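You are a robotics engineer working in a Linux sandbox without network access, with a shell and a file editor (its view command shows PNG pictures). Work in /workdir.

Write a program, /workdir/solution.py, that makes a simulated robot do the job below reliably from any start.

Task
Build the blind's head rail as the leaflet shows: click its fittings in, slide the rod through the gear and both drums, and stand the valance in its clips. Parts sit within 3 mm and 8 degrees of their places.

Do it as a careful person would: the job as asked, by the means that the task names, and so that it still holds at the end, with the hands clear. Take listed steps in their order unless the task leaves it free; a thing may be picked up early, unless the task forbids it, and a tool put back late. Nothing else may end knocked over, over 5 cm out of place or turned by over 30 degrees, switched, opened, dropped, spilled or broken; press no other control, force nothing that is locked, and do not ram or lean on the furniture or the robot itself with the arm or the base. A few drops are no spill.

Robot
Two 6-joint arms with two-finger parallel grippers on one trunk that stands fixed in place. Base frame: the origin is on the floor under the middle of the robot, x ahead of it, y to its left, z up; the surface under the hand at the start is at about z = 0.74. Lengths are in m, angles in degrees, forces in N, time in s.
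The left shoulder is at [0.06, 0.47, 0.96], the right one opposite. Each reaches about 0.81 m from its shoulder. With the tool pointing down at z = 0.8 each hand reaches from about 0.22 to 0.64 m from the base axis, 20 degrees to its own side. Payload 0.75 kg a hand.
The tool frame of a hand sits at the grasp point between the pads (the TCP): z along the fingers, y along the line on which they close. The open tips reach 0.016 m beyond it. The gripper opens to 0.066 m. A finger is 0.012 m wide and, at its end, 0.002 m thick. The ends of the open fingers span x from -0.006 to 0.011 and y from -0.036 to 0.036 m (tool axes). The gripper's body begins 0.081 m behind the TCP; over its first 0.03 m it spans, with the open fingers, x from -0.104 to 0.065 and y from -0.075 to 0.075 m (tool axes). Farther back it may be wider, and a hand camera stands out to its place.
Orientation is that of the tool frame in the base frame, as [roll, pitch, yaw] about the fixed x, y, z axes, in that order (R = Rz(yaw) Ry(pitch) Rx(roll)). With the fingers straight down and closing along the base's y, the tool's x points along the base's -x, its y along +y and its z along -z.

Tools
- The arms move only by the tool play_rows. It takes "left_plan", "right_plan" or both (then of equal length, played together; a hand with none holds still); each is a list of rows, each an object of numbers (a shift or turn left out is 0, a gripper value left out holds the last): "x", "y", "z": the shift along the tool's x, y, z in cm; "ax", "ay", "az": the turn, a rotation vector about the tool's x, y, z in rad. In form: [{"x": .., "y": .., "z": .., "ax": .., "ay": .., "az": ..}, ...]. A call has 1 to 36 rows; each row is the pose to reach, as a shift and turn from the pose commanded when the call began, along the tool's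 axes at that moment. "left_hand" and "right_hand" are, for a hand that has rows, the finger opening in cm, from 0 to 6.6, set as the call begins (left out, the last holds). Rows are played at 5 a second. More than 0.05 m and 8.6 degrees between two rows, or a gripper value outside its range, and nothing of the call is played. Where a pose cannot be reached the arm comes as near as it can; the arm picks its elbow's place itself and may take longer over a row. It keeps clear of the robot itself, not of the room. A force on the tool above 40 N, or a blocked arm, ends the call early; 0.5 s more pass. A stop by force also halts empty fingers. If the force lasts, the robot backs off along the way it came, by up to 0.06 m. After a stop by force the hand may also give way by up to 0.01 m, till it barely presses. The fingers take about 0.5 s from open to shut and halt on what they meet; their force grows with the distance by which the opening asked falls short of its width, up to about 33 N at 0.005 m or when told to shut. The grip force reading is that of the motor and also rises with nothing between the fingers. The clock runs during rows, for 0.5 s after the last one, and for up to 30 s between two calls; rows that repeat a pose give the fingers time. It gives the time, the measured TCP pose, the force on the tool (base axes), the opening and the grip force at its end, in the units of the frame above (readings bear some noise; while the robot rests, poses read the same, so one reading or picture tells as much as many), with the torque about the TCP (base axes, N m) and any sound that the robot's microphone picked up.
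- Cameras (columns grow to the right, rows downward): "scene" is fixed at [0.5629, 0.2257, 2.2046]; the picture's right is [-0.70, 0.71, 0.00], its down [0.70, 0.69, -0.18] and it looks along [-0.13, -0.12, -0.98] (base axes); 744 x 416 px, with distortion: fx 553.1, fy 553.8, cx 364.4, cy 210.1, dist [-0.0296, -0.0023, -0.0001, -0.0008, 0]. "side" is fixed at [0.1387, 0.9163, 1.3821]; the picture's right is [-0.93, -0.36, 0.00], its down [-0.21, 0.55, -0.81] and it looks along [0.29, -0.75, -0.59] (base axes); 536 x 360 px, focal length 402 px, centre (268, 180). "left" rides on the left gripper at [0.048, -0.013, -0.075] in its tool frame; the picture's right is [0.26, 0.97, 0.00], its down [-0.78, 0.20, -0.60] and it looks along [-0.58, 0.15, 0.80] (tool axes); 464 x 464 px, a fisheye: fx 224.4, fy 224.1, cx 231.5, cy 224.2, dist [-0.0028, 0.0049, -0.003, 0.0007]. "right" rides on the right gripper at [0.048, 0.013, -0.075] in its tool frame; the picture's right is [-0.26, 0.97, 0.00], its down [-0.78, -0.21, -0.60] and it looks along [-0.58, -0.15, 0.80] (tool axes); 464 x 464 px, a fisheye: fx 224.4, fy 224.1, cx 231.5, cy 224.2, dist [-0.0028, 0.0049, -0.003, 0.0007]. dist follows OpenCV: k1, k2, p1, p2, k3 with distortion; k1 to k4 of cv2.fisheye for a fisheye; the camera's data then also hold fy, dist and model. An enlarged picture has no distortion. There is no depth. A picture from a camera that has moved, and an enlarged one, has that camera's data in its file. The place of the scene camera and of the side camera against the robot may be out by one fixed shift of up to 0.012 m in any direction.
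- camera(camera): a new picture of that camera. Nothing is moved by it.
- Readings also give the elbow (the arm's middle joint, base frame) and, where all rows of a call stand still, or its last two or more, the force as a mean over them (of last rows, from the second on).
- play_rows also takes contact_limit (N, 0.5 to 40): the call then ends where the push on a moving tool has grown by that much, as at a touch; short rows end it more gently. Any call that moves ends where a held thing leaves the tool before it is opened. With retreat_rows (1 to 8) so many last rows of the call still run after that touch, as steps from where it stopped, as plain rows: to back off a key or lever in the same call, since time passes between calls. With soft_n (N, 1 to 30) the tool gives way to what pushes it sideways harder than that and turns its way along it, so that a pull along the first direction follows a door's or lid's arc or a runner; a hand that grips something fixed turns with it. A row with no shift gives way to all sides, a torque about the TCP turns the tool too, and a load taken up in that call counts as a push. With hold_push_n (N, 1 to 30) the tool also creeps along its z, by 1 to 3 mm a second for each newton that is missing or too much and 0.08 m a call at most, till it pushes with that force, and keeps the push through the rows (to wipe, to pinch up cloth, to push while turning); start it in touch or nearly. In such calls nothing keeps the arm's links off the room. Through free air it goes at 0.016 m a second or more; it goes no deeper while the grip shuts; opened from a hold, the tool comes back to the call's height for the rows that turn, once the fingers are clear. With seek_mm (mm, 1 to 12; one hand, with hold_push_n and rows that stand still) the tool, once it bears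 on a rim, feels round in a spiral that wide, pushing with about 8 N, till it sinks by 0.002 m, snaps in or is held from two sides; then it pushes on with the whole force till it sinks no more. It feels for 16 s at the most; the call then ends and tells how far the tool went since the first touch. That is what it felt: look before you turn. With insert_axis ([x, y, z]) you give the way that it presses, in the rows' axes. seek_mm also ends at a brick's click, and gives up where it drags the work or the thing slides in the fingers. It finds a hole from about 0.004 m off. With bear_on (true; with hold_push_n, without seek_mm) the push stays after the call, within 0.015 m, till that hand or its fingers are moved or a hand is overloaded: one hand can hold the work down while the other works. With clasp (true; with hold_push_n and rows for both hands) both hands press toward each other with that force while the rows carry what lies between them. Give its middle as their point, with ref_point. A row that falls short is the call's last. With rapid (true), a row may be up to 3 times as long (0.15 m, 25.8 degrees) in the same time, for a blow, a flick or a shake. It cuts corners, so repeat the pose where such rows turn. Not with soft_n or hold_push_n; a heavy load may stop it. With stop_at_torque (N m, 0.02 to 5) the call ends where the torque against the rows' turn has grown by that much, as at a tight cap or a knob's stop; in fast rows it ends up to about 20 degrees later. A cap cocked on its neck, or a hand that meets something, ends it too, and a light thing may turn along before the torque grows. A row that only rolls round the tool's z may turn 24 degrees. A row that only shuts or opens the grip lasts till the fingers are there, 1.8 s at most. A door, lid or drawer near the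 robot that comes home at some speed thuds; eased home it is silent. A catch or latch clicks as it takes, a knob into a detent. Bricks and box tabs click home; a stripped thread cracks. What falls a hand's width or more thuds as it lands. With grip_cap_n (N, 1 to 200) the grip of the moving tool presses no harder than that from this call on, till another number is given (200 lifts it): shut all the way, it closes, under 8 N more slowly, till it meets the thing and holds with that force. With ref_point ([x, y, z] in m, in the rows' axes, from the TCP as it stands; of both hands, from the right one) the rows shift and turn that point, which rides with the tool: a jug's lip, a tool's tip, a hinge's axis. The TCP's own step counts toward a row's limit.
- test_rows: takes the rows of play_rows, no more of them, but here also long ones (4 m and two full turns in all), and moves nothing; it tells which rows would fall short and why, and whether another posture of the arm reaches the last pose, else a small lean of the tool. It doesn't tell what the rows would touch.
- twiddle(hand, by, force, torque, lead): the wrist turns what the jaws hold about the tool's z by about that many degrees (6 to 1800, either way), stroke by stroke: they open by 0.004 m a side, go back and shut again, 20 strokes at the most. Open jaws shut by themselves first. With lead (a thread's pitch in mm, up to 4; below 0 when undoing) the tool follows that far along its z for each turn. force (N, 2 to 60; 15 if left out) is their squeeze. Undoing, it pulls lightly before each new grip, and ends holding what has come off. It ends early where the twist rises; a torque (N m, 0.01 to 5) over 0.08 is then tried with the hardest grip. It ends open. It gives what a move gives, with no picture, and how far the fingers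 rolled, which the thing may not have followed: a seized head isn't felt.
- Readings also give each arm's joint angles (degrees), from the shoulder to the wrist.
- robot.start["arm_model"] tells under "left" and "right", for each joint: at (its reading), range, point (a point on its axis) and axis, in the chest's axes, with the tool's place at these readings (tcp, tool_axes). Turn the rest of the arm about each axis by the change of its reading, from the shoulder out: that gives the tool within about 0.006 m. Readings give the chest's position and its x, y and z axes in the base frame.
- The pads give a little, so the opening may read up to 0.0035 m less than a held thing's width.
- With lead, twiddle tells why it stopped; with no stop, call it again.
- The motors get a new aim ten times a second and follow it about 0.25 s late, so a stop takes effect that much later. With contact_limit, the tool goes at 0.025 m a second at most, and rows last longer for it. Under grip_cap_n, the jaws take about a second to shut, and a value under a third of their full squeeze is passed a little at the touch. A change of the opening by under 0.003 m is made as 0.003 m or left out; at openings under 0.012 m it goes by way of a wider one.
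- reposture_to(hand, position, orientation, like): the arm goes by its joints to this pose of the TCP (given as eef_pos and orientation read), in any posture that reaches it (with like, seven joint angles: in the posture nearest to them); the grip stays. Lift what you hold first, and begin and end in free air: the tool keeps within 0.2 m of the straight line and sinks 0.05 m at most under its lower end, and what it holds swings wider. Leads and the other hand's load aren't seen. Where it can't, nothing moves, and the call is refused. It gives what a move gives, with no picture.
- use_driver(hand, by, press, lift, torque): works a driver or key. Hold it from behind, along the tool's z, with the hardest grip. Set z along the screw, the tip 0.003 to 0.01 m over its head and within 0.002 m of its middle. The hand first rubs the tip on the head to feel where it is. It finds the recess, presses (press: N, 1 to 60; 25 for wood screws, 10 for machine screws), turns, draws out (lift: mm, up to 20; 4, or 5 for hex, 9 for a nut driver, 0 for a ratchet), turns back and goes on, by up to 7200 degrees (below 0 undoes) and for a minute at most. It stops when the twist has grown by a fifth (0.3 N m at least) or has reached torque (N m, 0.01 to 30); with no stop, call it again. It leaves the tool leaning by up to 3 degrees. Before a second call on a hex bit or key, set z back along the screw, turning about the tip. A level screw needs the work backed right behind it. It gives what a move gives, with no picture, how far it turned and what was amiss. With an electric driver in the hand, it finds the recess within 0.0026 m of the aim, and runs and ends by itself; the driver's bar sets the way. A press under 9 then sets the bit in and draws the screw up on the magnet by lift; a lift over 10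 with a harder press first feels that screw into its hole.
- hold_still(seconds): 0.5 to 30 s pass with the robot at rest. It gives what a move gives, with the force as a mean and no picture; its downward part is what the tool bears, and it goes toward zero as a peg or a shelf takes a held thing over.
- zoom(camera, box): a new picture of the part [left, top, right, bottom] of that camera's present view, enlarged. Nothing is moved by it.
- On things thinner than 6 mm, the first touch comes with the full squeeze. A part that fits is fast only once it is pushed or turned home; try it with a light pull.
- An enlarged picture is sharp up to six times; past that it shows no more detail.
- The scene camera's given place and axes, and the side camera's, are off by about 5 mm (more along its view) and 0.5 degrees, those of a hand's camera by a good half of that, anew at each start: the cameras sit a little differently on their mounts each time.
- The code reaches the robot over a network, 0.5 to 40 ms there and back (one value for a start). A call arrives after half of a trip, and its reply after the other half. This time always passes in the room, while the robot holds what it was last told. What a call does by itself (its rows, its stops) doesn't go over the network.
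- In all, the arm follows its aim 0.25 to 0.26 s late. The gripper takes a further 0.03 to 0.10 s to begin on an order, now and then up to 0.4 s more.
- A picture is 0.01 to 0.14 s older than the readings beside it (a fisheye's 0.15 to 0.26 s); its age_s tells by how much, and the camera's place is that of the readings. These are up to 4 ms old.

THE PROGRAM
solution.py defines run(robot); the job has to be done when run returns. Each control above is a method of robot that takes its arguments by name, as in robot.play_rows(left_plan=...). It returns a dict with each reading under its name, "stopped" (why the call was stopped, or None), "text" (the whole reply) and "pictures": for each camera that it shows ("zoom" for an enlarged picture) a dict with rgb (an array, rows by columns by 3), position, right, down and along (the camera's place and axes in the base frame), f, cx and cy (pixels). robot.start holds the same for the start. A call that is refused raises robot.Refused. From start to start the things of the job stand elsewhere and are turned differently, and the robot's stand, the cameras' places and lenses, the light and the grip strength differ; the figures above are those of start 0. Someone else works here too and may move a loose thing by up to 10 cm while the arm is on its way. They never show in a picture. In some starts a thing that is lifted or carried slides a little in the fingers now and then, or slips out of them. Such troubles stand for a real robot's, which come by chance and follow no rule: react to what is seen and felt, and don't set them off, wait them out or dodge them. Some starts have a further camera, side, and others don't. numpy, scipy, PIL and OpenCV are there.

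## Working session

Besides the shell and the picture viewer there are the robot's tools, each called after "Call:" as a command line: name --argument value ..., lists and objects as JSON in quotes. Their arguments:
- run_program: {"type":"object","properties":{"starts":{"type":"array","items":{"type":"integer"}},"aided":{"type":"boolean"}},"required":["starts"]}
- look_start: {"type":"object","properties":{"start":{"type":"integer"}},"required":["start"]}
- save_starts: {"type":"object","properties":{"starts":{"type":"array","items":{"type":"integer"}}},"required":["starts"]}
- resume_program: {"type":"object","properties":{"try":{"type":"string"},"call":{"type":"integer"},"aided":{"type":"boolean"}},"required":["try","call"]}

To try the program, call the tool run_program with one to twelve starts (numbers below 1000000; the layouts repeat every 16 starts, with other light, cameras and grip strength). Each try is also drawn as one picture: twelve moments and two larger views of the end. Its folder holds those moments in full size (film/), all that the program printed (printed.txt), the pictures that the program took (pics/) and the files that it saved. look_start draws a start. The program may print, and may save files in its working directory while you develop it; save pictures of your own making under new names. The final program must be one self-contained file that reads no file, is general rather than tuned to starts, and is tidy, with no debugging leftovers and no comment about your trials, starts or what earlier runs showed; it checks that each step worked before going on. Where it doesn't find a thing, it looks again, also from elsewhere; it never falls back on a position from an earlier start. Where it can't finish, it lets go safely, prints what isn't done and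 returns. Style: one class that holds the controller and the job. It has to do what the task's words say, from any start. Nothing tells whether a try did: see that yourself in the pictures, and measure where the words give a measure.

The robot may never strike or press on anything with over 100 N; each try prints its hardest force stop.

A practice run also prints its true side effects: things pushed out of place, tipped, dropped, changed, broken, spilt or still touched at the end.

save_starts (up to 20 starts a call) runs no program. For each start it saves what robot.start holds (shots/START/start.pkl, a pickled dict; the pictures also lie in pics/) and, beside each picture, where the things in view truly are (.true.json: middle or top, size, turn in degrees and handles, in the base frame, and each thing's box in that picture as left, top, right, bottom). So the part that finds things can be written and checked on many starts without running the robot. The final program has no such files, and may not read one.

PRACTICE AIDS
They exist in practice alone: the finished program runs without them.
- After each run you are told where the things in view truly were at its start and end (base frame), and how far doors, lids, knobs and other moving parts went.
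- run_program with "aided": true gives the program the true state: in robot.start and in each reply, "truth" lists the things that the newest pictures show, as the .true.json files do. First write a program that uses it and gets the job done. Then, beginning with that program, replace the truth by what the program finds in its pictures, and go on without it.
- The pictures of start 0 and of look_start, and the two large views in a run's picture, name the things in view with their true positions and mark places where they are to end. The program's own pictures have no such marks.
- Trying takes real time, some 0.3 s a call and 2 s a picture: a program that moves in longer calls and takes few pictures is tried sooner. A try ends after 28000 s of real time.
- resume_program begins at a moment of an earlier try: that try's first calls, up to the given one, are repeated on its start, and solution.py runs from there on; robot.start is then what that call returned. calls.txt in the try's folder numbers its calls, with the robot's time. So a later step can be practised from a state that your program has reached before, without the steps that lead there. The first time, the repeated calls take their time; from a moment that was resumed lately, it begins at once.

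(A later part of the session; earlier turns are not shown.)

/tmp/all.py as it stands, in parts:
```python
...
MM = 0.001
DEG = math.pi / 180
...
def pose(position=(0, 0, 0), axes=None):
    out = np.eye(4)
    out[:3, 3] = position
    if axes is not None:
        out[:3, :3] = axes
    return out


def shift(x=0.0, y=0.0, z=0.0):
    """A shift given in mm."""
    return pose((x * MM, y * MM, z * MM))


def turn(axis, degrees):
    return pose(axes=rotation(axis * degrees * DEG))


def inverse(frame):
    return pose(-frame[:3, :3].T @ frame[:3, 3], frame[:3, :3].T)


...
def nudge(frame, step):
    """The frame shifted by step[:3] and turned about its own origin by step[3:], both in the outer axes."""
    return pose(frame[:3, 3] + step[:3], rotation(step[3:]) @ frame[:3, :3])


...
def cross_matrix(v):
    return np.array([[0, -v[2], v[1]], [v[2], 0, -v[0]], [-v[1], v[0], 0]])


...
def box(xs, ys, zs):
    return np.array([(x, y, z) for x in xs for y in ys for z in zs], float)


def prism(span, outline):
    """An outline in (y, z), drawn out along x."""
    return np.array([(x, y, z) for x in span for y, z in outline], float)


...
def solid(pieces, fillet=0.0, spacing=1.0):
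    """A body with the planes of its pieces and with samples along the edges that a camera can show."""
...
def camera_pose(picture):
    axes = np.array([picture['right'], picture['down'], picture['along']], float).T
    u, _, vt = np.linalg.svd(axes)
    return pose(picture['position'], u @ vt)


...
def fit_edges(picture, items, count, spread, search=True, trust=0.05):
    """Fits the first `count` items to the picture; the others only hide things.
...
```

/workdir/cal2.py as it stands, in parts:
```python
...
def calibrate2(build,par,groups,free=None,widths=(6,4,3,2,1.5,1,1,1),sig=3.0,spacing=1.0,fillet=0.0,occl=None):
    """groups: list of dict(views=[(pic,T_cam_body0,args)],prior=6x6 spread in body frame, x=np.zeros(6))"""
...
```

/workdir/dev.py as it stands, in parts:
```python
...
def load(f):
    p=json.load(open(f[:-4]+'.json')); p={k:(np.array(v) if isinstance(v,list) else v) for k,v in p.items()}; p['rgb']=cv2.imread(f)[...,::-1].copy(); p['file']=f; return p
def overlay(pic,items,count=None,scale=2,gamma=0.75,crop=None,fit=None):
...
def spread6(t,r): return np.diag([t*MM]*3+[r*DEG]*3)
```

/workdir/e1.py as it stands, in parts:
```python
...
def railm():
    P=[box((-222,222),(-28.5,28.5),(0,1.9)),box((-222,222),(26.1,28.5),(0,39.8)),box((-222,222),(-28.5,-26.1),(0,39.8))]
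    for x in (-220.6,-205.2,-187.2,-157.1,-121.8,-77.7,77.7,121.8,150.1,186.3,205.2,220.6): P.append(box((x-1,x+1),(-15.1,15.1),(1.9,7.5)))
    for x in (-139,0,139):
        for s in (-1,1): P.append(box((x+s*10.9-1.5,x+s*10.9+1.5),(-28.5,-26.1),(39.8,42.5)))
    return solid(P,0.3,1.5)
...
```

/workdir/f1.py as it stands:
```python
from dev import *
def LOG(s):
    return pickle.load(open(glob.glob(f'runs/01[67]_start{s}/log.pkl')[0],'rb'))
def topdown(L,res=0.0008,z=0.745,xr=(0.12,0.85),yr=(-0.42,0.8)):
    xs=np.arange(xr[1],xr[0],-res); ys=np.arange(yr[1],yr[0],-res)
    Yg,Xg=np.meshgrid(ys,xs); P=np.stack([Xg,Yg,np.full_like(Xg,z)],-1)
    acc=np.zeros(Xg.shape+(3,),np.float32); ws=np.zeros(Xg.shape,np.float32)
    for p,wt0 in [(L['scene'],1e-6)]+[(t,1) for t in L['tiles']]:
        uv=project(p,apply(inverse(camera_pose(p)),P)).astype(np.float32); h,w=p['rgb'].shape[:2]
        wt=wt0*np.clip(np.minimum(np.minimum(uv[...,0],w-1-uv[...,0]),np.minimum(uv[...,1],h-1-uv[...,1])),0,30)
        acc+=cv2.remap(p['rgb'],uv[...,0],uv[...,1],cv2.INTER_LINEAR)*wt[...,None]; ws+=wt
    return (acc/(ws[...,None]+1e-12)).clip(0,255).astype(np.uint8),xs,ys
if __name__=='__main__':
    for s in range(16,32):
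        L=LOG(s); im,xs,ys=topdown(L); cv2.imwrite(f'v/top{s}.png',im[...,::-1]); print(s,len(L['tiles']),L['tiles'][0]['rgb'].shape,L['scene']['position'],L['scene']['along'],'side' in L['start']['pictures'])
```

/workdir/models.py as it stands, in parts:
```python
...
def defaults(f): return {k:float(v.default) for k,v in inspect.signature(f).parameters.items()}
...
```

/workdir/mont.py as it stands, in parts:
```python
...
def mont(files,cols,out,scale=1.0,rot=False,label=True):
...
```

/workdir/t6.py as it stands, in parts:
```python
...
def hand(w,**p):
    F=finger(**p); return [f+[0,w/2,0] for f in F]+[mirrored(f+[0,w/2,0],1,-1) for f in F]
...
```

View /workdir/v/m.png

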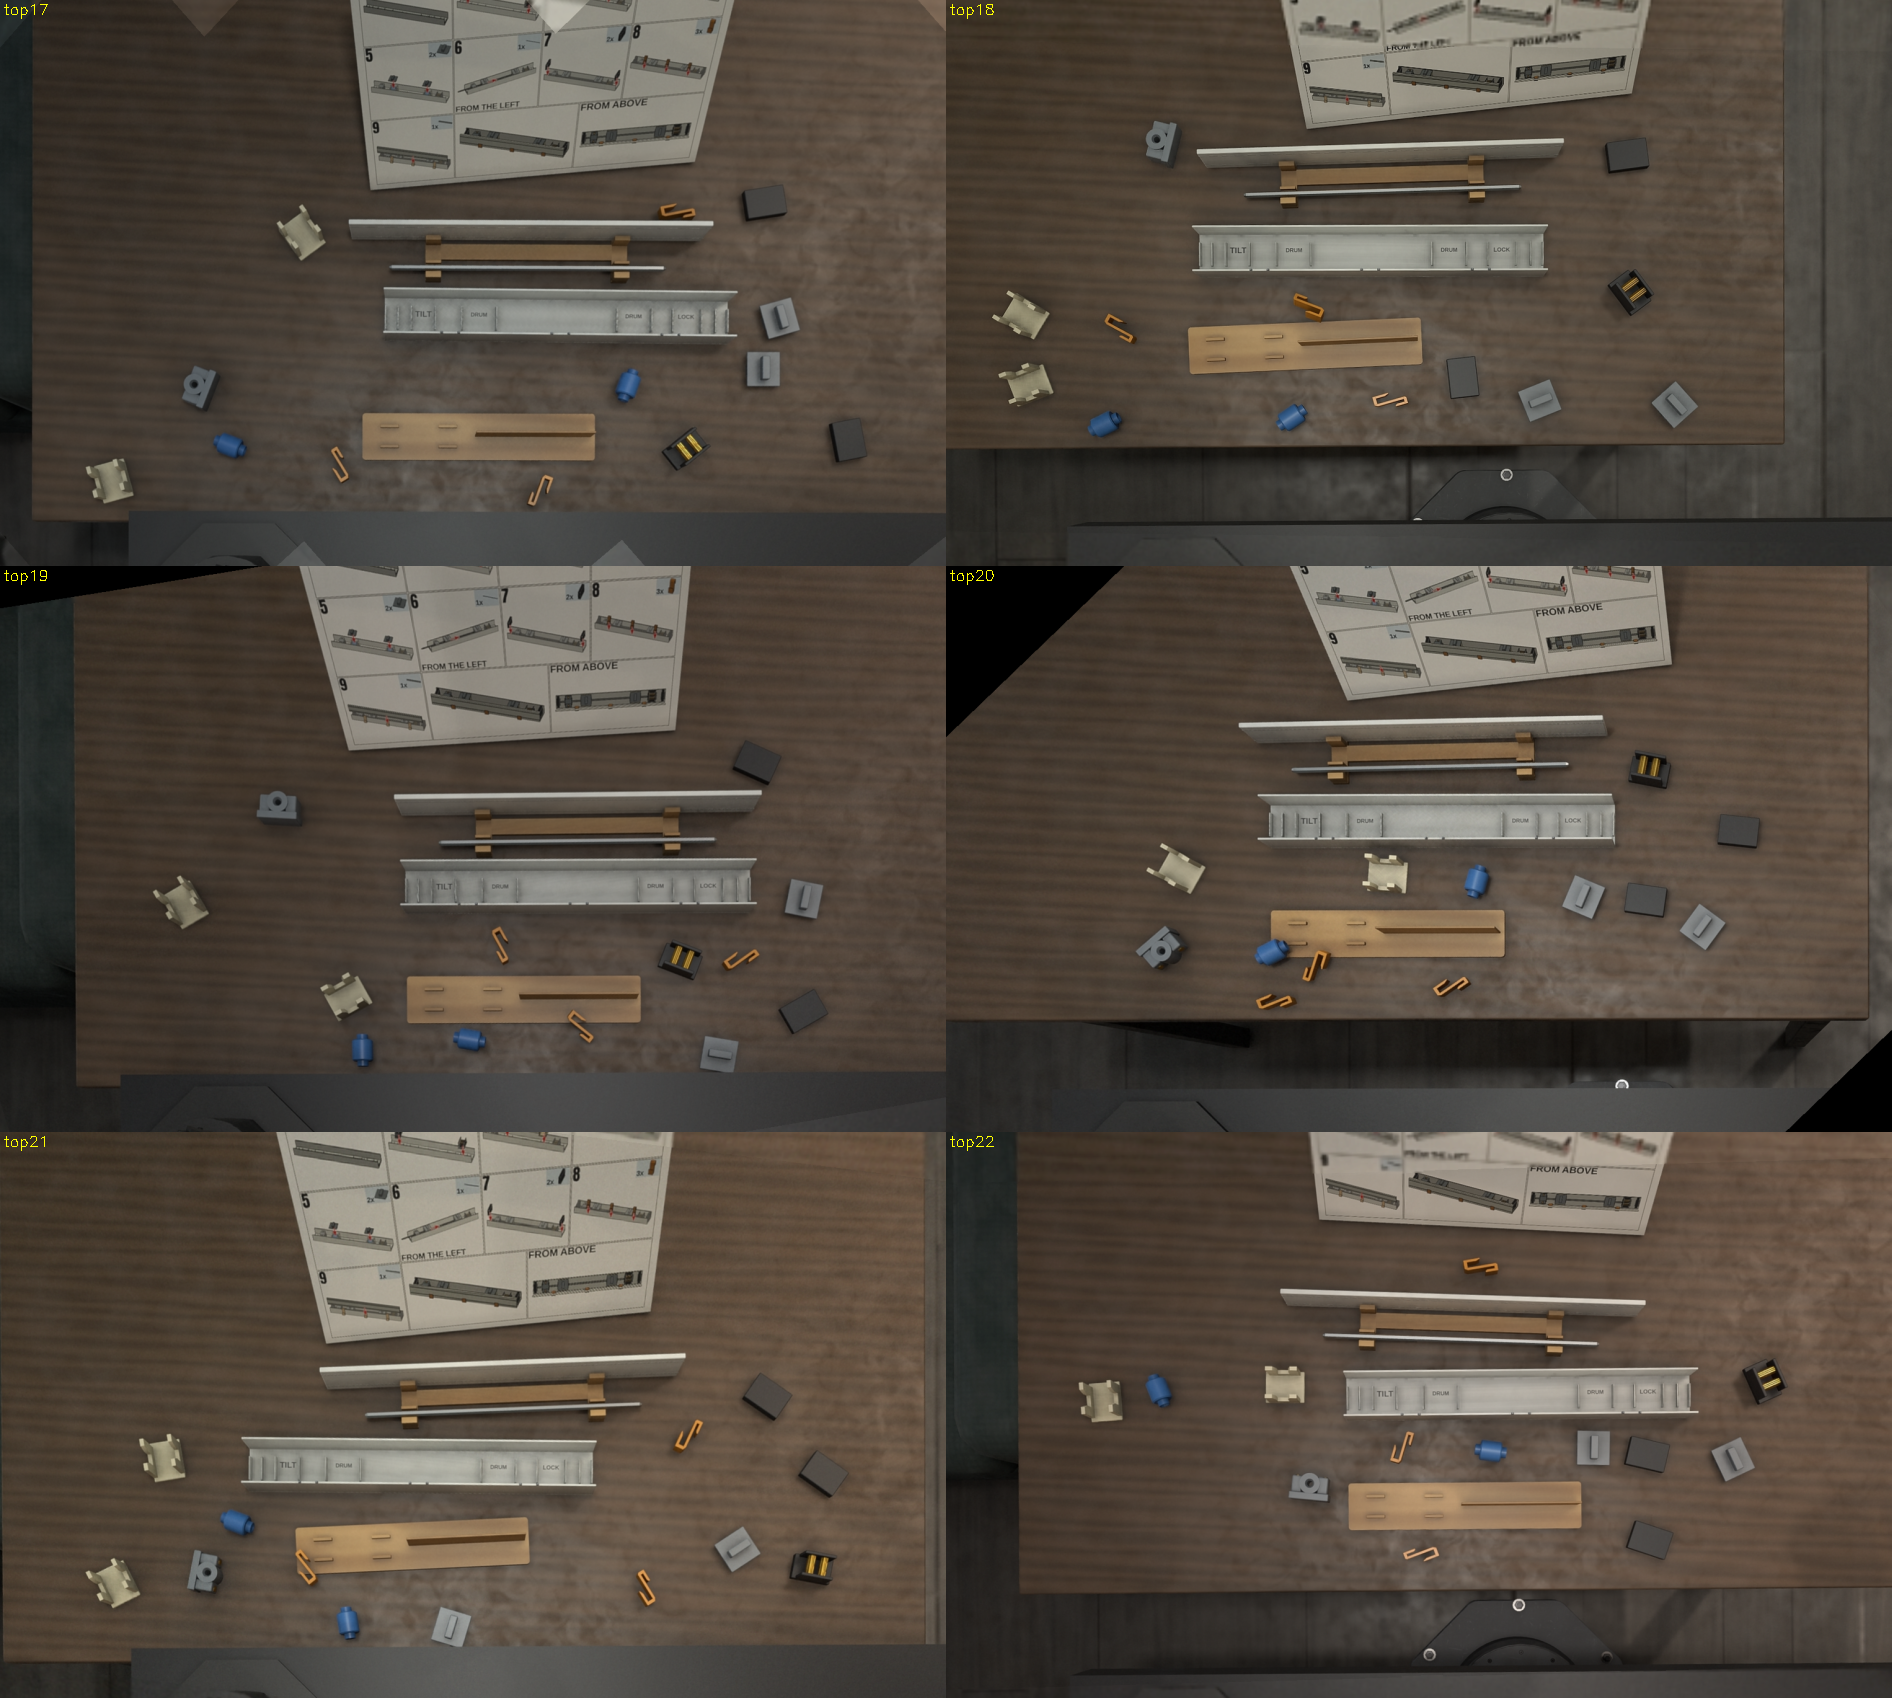

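View /workdir/v/m2.png

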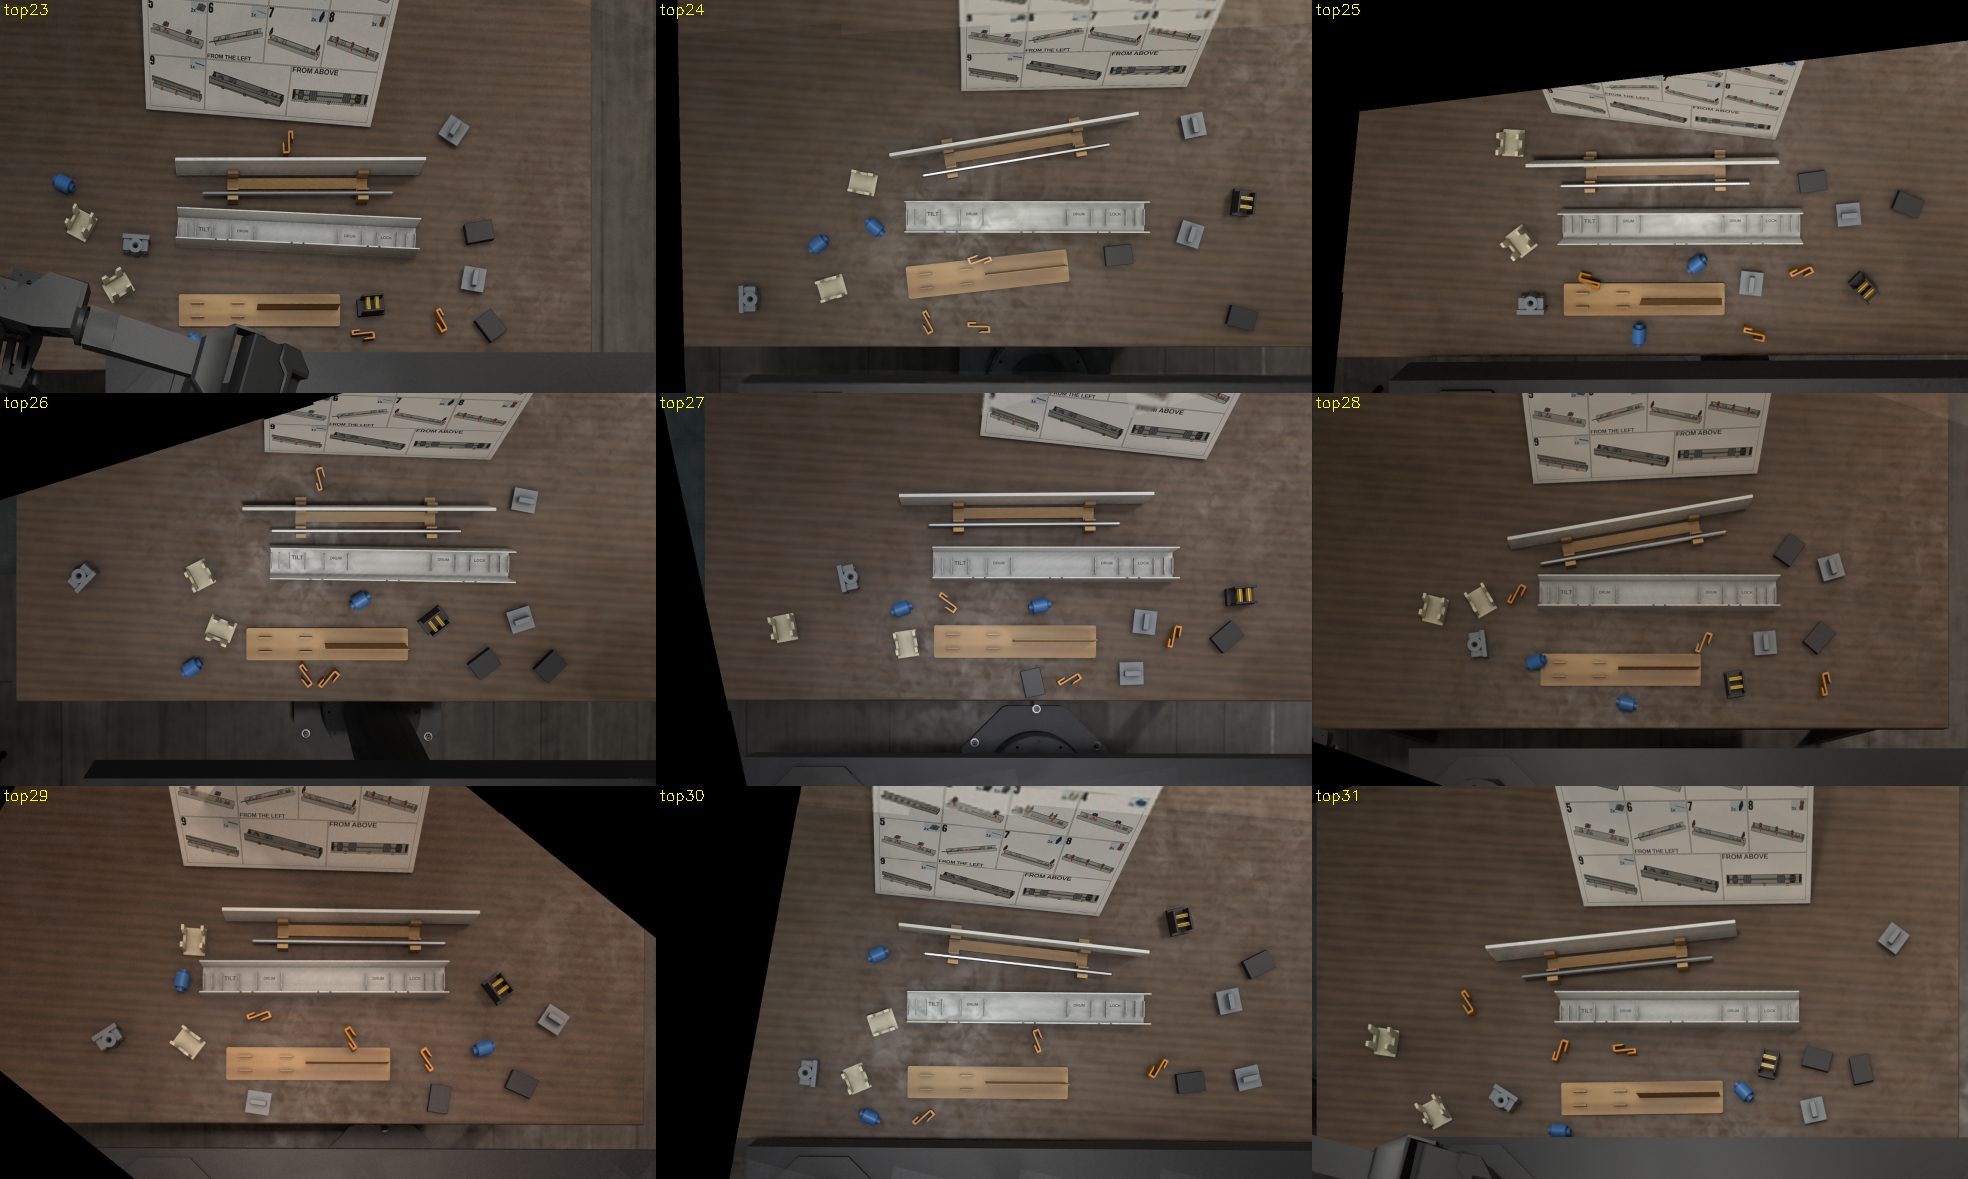

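```bash
cd /workdir; cat > f2.py <<'EOF'
from f1 import *
L=LOG(21); V=L['views']; print(len(V))
ims=[(255*(v[3]['rgb'][...,::-1]/255.)**0.75).astype(np.uint8) for v in V[5:13]]
mont(ims[1::2]+ims[0::2],4,'v/m.png',1)
for t in L['truth']:
    if t['name'] in('tilt rod','valance','head rail'): print(t)
EOF
python3 f2.py
```

```text
18
{'name': 'head rail', 'centre': [0.415, 0.265, 0.761], 'size': [0.444, 0.057, 0.043], 'yaw': -91.0, 'tilt': 0, 'foot_top_z': [0.74, 0.783]}
{'name': 'tilt rod', 'centre': [0.486, 0.158, 0.759], 'size': [0.352, 0.007, 0.006], 'yaw': -88.0, 'tilt': 0, 'foot_top_z': [0.756, 0.762]}
{'name': 'valance', 'centre': [0.529, 0.16, 0.772], 'size': [0.45, 0.006, 0.052], 'yaw': -88.0, 'tilt': 0, 'foot_top_z': [0.746, 0.798]}
```

View /workdir/v/m.png

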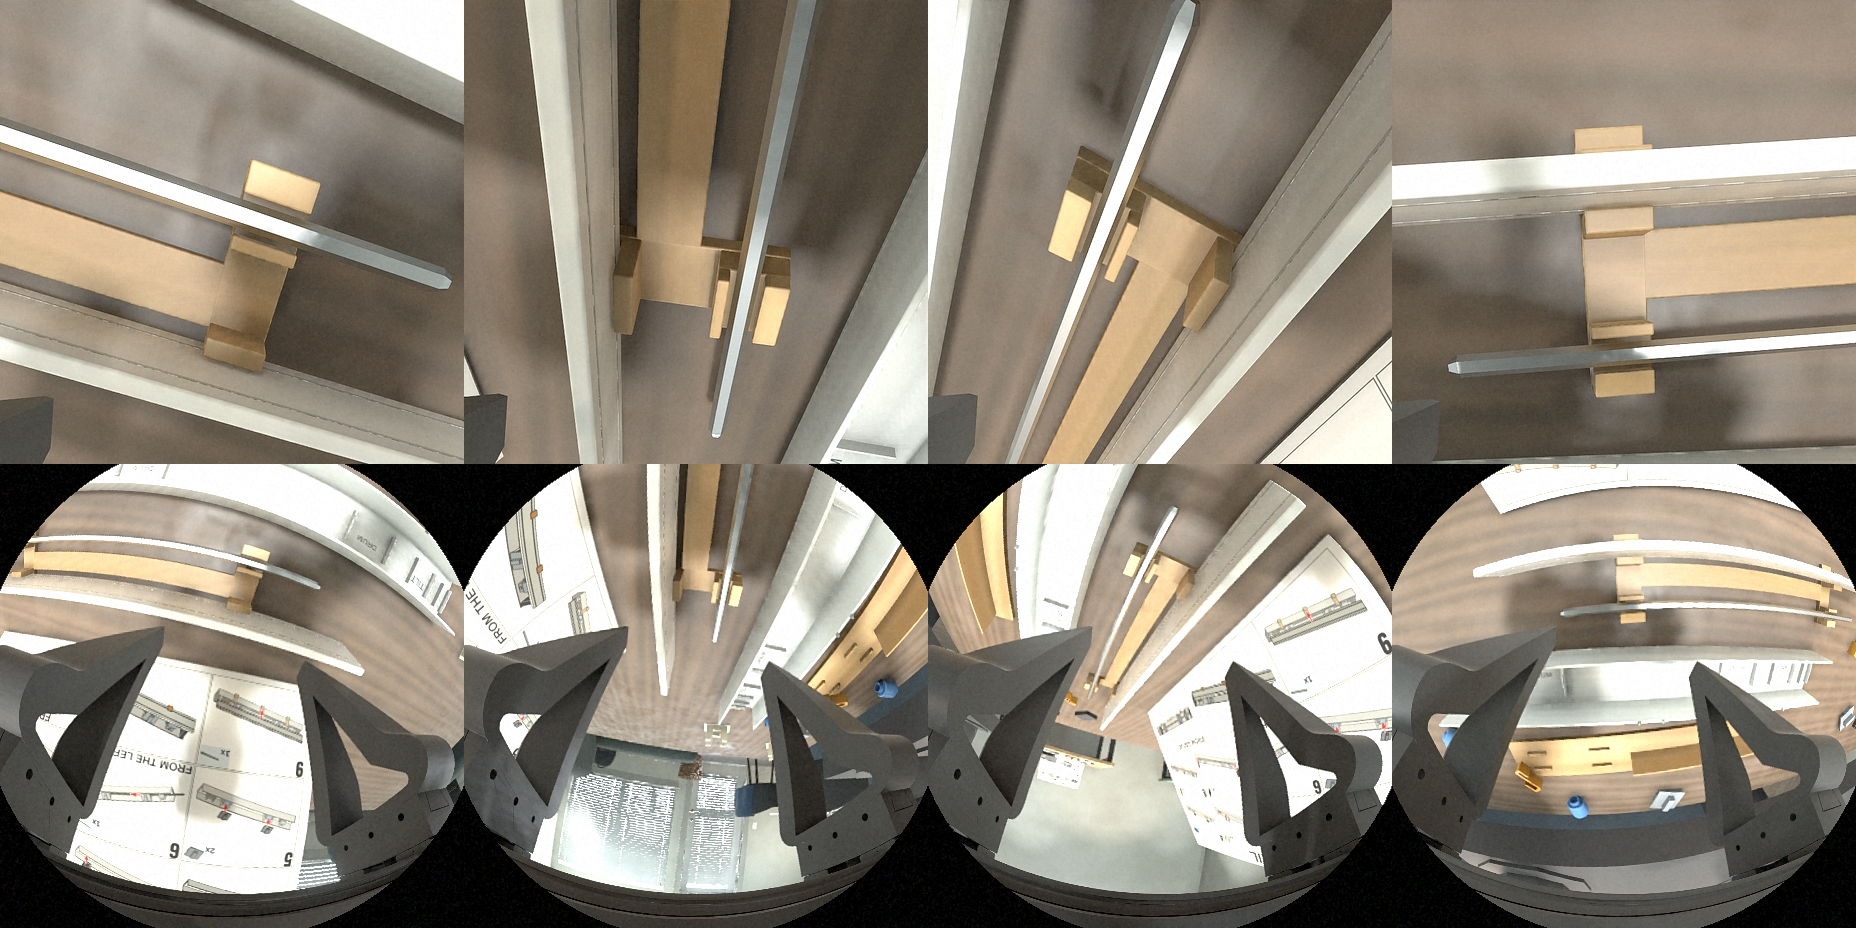

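```bash
cd /workdir; cat > f3.py <<'EOF'
from f1 import *
from cal2 import *
from e1 import railm
from t6 import hand
FP=pickle.load(open('finger.pkl','rb'))
def rest(c=120,w=10,y0=-16,y1=57,bz=6,b0=11,b1=33,p0=-9,p1=9,pz=16,n0=-16,n1=-7,f0=6,f1=10,cz=23,v0=33,v1=39,v2=47,v3=54,vz=22,vy=43,vt=3,vL=225,vH=58,rL=176,rt=5,rr=2.2):
    P=[box((w-c,c-w),(b0,b1),(0,bz))]
    for s in (1,-1):
        x=(s*c-w,s*c+w)
        P+=[box(x,(y0,y1),(0,bz)),box(x,(p0,p1),(bz,pz)),box(x,(n0,n1),(bz,cz)),box(x,(f0,f1),(bz,cz)),box(x,(v0,v1),(bz,vz)),box(x,(v2,v3),(bz,vz))]
    P.append(box((-vL,vL),(vy-vt,vy+vt),(6,vH)))
    a=np.arange(6)*np.pi/3
    P.append(np.array([(x,r*np.cos(t),19+r*np.sin(t)) for x,r in ((-rL,rr),(rt-rL,3.46),(rL-rt,3.46),(rL,rr)) for t in a]))
    return P
def things(L):
    T={t['name']:t for t in L['truth']}
    return [pose([*T[n]['centre'][:2],0.74])@turn(Z,T[n]['yaw']) for n in ('tilt rod','head rail')]
def handspread(T):
    S=np.zeros((6,6)); S[:3,:3]=np.eye(3)*7*MM; S[3:,3:]=np.eye(3)*3*DEG; S[:3,3:]=-cross_matrix(T[:3,3]-[0,0,0.0])*3*DEG; return S
if __name__=='__main__':
    par=defaults(rest); G=[]; rail=railm(); body=solid(rest(**par),0,1.5); H=solid(hand(66,**FP))
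    for s in (21,23):
        L=LOG(s); R,RL=things(L); V=L['views']
        for k in range(5,13,2):
            p,z=V[k][3],V[k+1][3]; C=inverse(camera_pose(p)); occ=[(H,C@V[k][2])]
            items=[(body,C@R),(rail,C@RL)]+occ
            S=np.zeros((12,18)); S[:6,:6]=handspread(items[0][1]); S[6:,:6]=handspread(items[1][1]); S[:,6:]=np.diag(([1*MM]*3+[0.3*DEG]*3)*2)
            f=fit_edges(p,items,2,S); print(s,k,f.found)
            z['wd']=2; T=f.frames[0]@shift(-120,20,0)
            G.append(dict(views=[(p,T,(),occ),(z,T,(),occ)],prior=spread6(2,1),x=np.zeros(6)))
    sh=lambda **k:[q+[120,-20,0] for q in rest(**k)]
    calibrate2(sh,par,G,[k for k in par if k not in('vH','vL')],widths=(4,3,2,2,1.5,1,1,1),spacing=0.7)
    b=solid(sh(**par),0,0.7)
    mont([overlay(g['views'][1][0],[(b,g['views'][1][1]@nudge(np.eye(4),g['x']))],scale=1) for g in G],4,'v/m.png',1)
    pickle.dump(par,open('rest.pkl','wb'))
EOF
python3 f3.py
```

```text
21 5 [0.51 0.61]
21 7 [0.52 0.58]
21 9 [0.51 0.61]
21 11 [0.5  0.59]
23 5 [0.47 0.56]
23 7 [0.48 0.5 ]
23 9 [0.5  0.61]
23 11 [0.5  0.52]
c=120.03±0.28 w=9.97±0.07 y0=-13.08±0.21 y1=55.78±1.35 bz=5.95±0.29 b0=15.43±0.07 b1=34.99±0.11 p0=-9.00±3.00 p1=8.55±0.16 pz=16.03±0.78 n0=-12.77±0.09 n1=-5.33±0.11 f0=5.35±0.10 f1=8.62±0.09 cz=22.23±0.30 v0=33.49±0.12 v1=39.40±0.13 v2=47.00±3.00 v3=53.54±0.25 vz=25.75±0.39 vy=43.36±0.11 vt=2.98±0.02 rL=176.08±0.36 rt=8.39±1.00 rr=1.42±0.21 
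 found [0.73 0.78 0.7  0.74 0.71 0.77 0.69 0.76 0.69 0.7  0.62 0.67 0.67 0.66 0.69 0.69]
```

View /workdir/v/m.png

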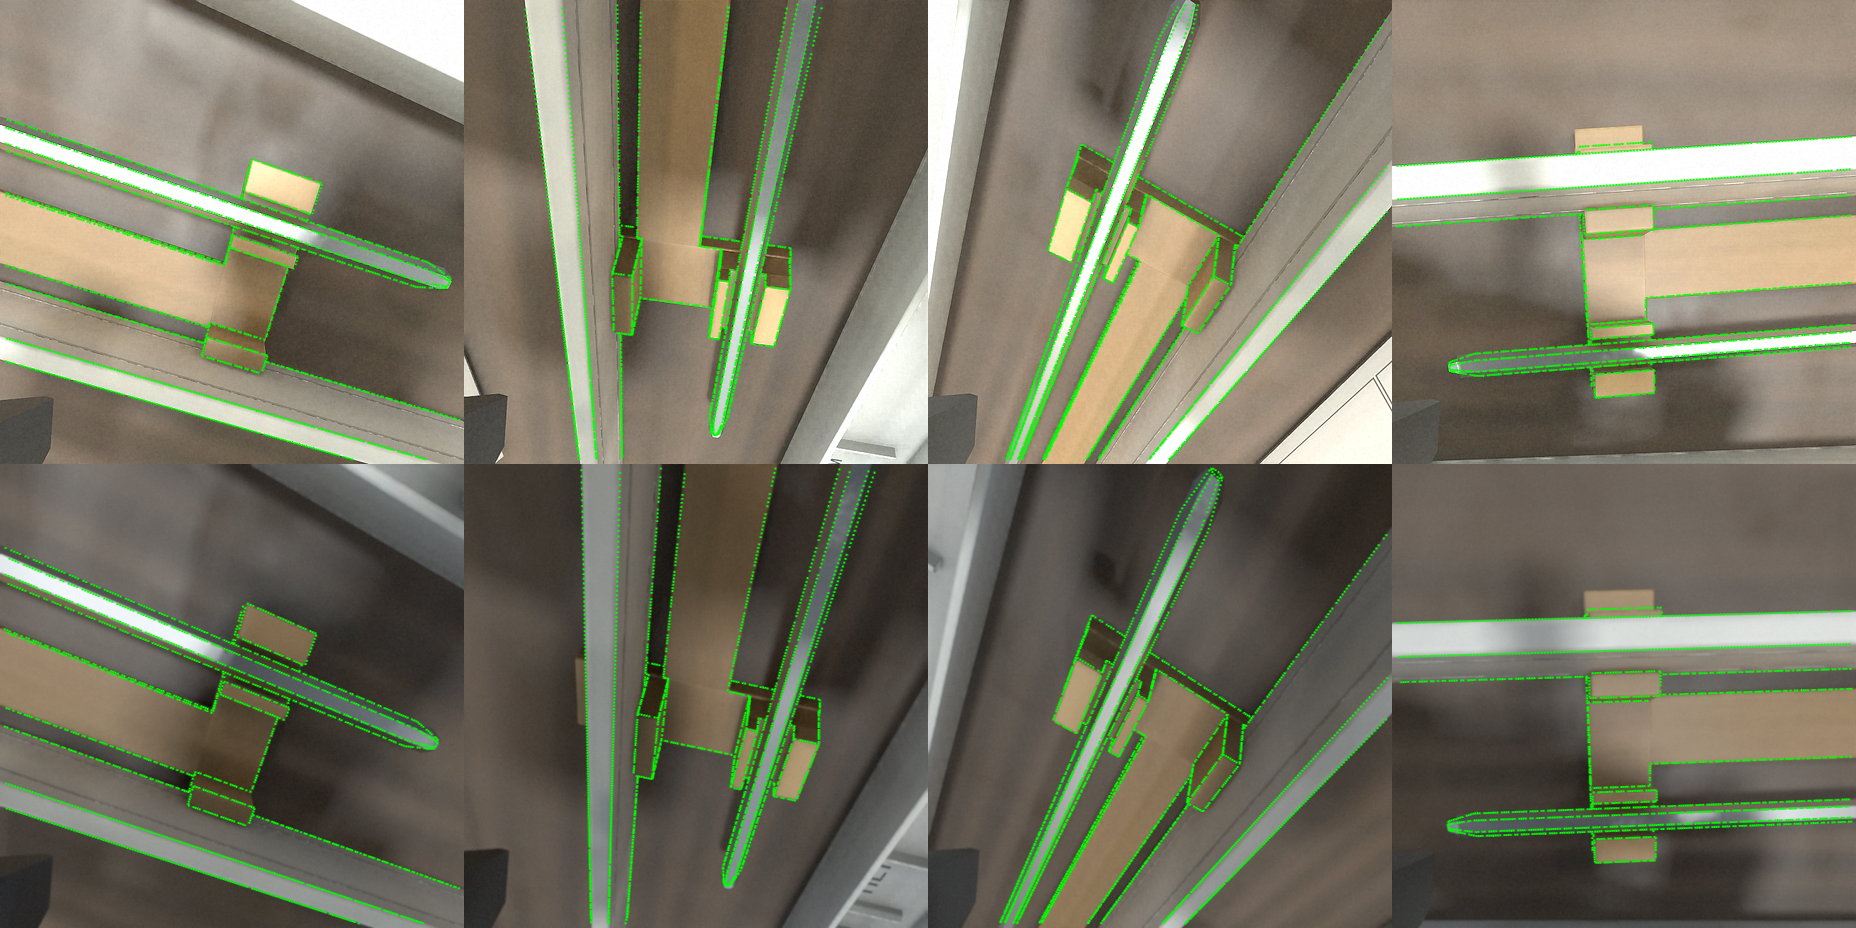

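```bash
cd /workdir; cat > f4.py <<'EOF'
from f3 import *
def board(L=150,W=30,t=6,a=-115,b=-40,rl=12,ry=13,rw=1.5,rz=10,f0=-10,f1=145,fy=0,fw=1.2,fz=41):
    P=[box((-L,L),(-W,W),(0,t)),box((f0,f1),(fy-fw,fy+fw),(t,fz))]
    return P+[box((c-rl,c+rl),(s*ry-rw,s*ry+rw),(t,rz)) for c in (a,b) for s in (1,-1)]
def leaf(w=210,d=215,h=215):
    return [prism((-w,w),[(0,0),(d,h),(d+2,h-2),(2,0)])]
if __name__=='__main__':
    par=defaults(board); G=[]; H=solid(hand(66,**FP)); rail=railm(); rp=pickle.load(open('rest.pkl','rb')); rp['y1']=63; RB=solid(rest(**rp),0,1.5); BB=solid(board(**par),0,1.5)
    ims=[]
    for s in (16,17,19,22,26,27,29,30):
        L=LOG(s); im,xs,ys=topdown(L,z=0.746); R,RL=things(L)
        f=im.astype(float); m=((f[...,0]-f[...,2])>0.3*f[...,0])&(f[...,0]>np.median(f[...,0])*1.35)
        m=cv2.morphologyEx(m.astype(np.uint8),cv2.MORPH_CLOSE,np.ones((15,15)));m=cv2.morphologyEx(m,cv2.MORPH_OPEN,np.ones((41,41)))
        c=max(cv2.findContours(m,0,1)[0],key=cv2.contourArea); (u,v),wh,a=cv2.minAreaRect(c)
        B=pose([xs[0]-v*0.0008,ys[0]-u*0.0008,0.74])@turn(Z,-90); print(s,B[:3,3],np.array(wh)*0.8,a)
        for h,q,T,p in L['views']:
            C=inverse(camera_pose(p)); occ=[(H,C@T)]; items=[(BB,C@B),(RB,C@R),(rail,C@RL)]+occ
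            S=np.zeros((18,24)); S[:,:6]=np.vstack([handspread(i[1]) for i in items[:3]]); S[:,6:]=np.diag([5*MM]*3+[1*DEG]*3+([1*MM]*3+[0.3*DEG]*3)*2)
            ft=fit_edges(p,items,3,S)
            if ft is not None and ft.amount[0]>150 and ft.found[0]>0.4: G.append(dict(views=[(p,ft.frames[0],(),occ)],prior=spread6(2,1),x=np.zeros(6)))
    print(len(G))
    calibrate2(board,par,G,None,widths=(4,3,2,2,1.5,1,1,1),spacing=1)
    b=solid(board(**par),0,0.7)
    mont([overlay(g['views'][0][0],[(b,g['views'][0][1]@nudge(np.eye(4),g['x']))],scale=1.4) for g in G[:18:3]],3,'v/m.png',1)
    pickle.dump(par,open('board.pkl','wb'))
EOF
python3 f4.py
```

```text
16 [0.38 0.17 0.74] [ 60.41 299.51] 89.67630004882812
17 [0.29 0.18 0.74] [ 60.  299.2] 90.0
19 [0.29 0.12 0.74] [ 60.75 300.94] 89.80512237548828
22 [0.37 0.13 0.74] [ 60.87 300.43] 89.54886627197266
26 [0.38 0.19 0.74] [ 60. 300.] 90.0
27 [0.39 0.13 0.74] [ 60.8 300. ] 90.0
29 [0.36 0.23 0.74] [307.57 132.12] 4.479460716247559
30 [0.3  0.18 0.74] [297.26  59.63] 0.5232346057891846
41
L=151.98±0.26 W=30.16±0.07 t=2.70±0.27 a=-116.60±0.77 b=-40.57±0.84 rl=12.74±0.59 ry=13.25±0.09 rw=0.07±0.09 rz=4.41±0.35 f0=-6.43±0.35 f1=147.02±0.45 fy=1.53±0.11 fw=0.15±0.06 fz=36.30±0.37 
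 found [0.61 0.79 0.83 0.78 0.7  0.8  0.72 0.8  0.69 0.39 0.74 0.79 0.74 0.58 0.63 0.39 0.76 0.62 0.78 0.84 0.77 0.72 0.74 0.63 0.79 0.81 0.81 0.71 0.55 0.78 0.8  0.81 0.71 0.63 0.57 0.69 0.78 0.76 0.66
 0.77 0.62]
```

View /workdir/v/m.png

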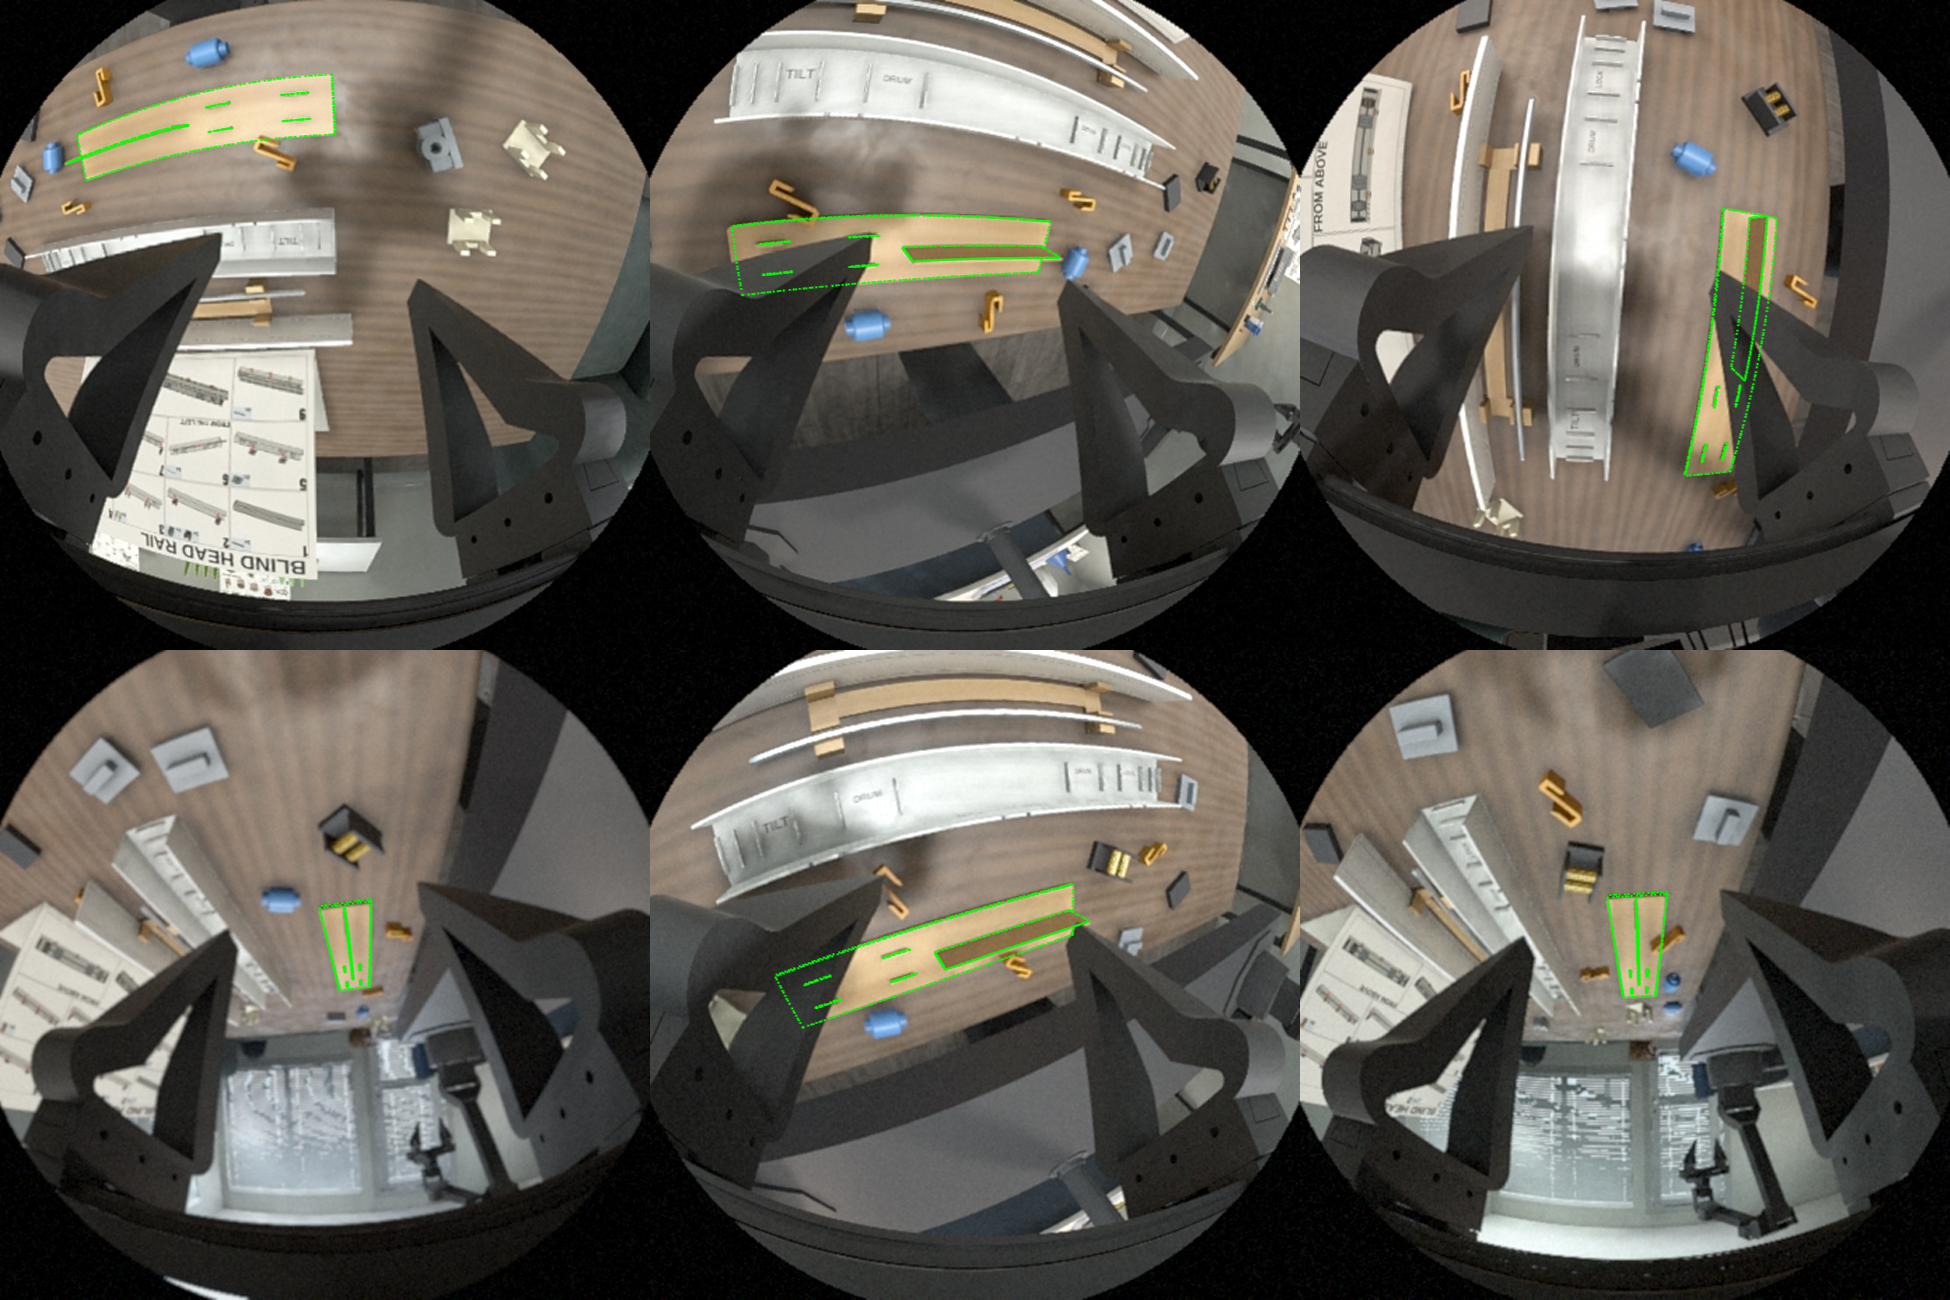

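```bash
cd /workdir; cat > f5.py <<'EOF'
from f4 import *
st,log=pickle.load(open('runs/011_start0/log.pkl','rb'))
par=defaults(board); par.update(t=4,a=-115,b=-40,rl=12,ry=13,rw=1.0,rz=7,f0=-6,f1=145,fy=1.5,fw=1.2,fz=37)
BB=solid(board(**par),0,1); H=solid(hand(66,**FP)); G=[]
B=pose([0.380,0.174,0.74])@turn(Z,-89.7)
for e in log[:4]:
    pics=[x for x in e if isinstance(x,dict) and 'rgb' in x]; print(len(pics),[type(x) for x in e])
    p=pics[0]; C=inverse(camera_pose(p)); T=C@B
    f=fit_edges(p,[(BB,T)],1,handspread(T)); print(f.found)
    for z in pics[1:]: z['wd']=2
    G.append(dict(views=[(q,f.frames[0],()) for q in pics],prior=spread6(2,1),x=np.zeros(6)))
calibrate2(board,par,G,[k for k in par if k not in('L','W')],widths=(2,2,1.5,1,1,1),spacing=0.5)
b=solid(board(**par),0,0.7)
mont([overlay(g['views'][k][0],[(b,g['views'][0][1]@nudge(np.eye(4),g['x']))],scale=1) for k in (0,-1) for g in G],4,'v/m.png',1)
EOF
python3 f5.py
```

```text
2 [<class 'str'>, <class 'str'>, <class 'dict'>, <class 'dict'>, <class 'dict'>]
[0.61]
2 [<class 'str'>, <class 'str'>, <class 'dict'>, <class 'dict'>, <class 'dict'>]
[0.65]
2 [<class 'str'>, <class 'str'>, <class 'dict'>, <class 'dict'>, <class 'dict'>]
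[0.64]
2 [<class 'str'>, <class 'str'>, <class 'dict'>, <class 'dict'>, <class 'dict'>]
[0.64]
t=5.28±0.32 a=-114.27±0.91 b=-40.69±0.74 rl=12.47±0.43 ry=12.67±0.13 rw=0.49±0.13 rz=7.80±0.40 f0=-6.19±0.73 f1=143.92±0.84 fy=0.83±0.20 fw=0.57±0.07 fz=39.13±0.41 
 found [0.64 0.72 0.81 0.85 0.68 0.76 0.58 0.67]
```

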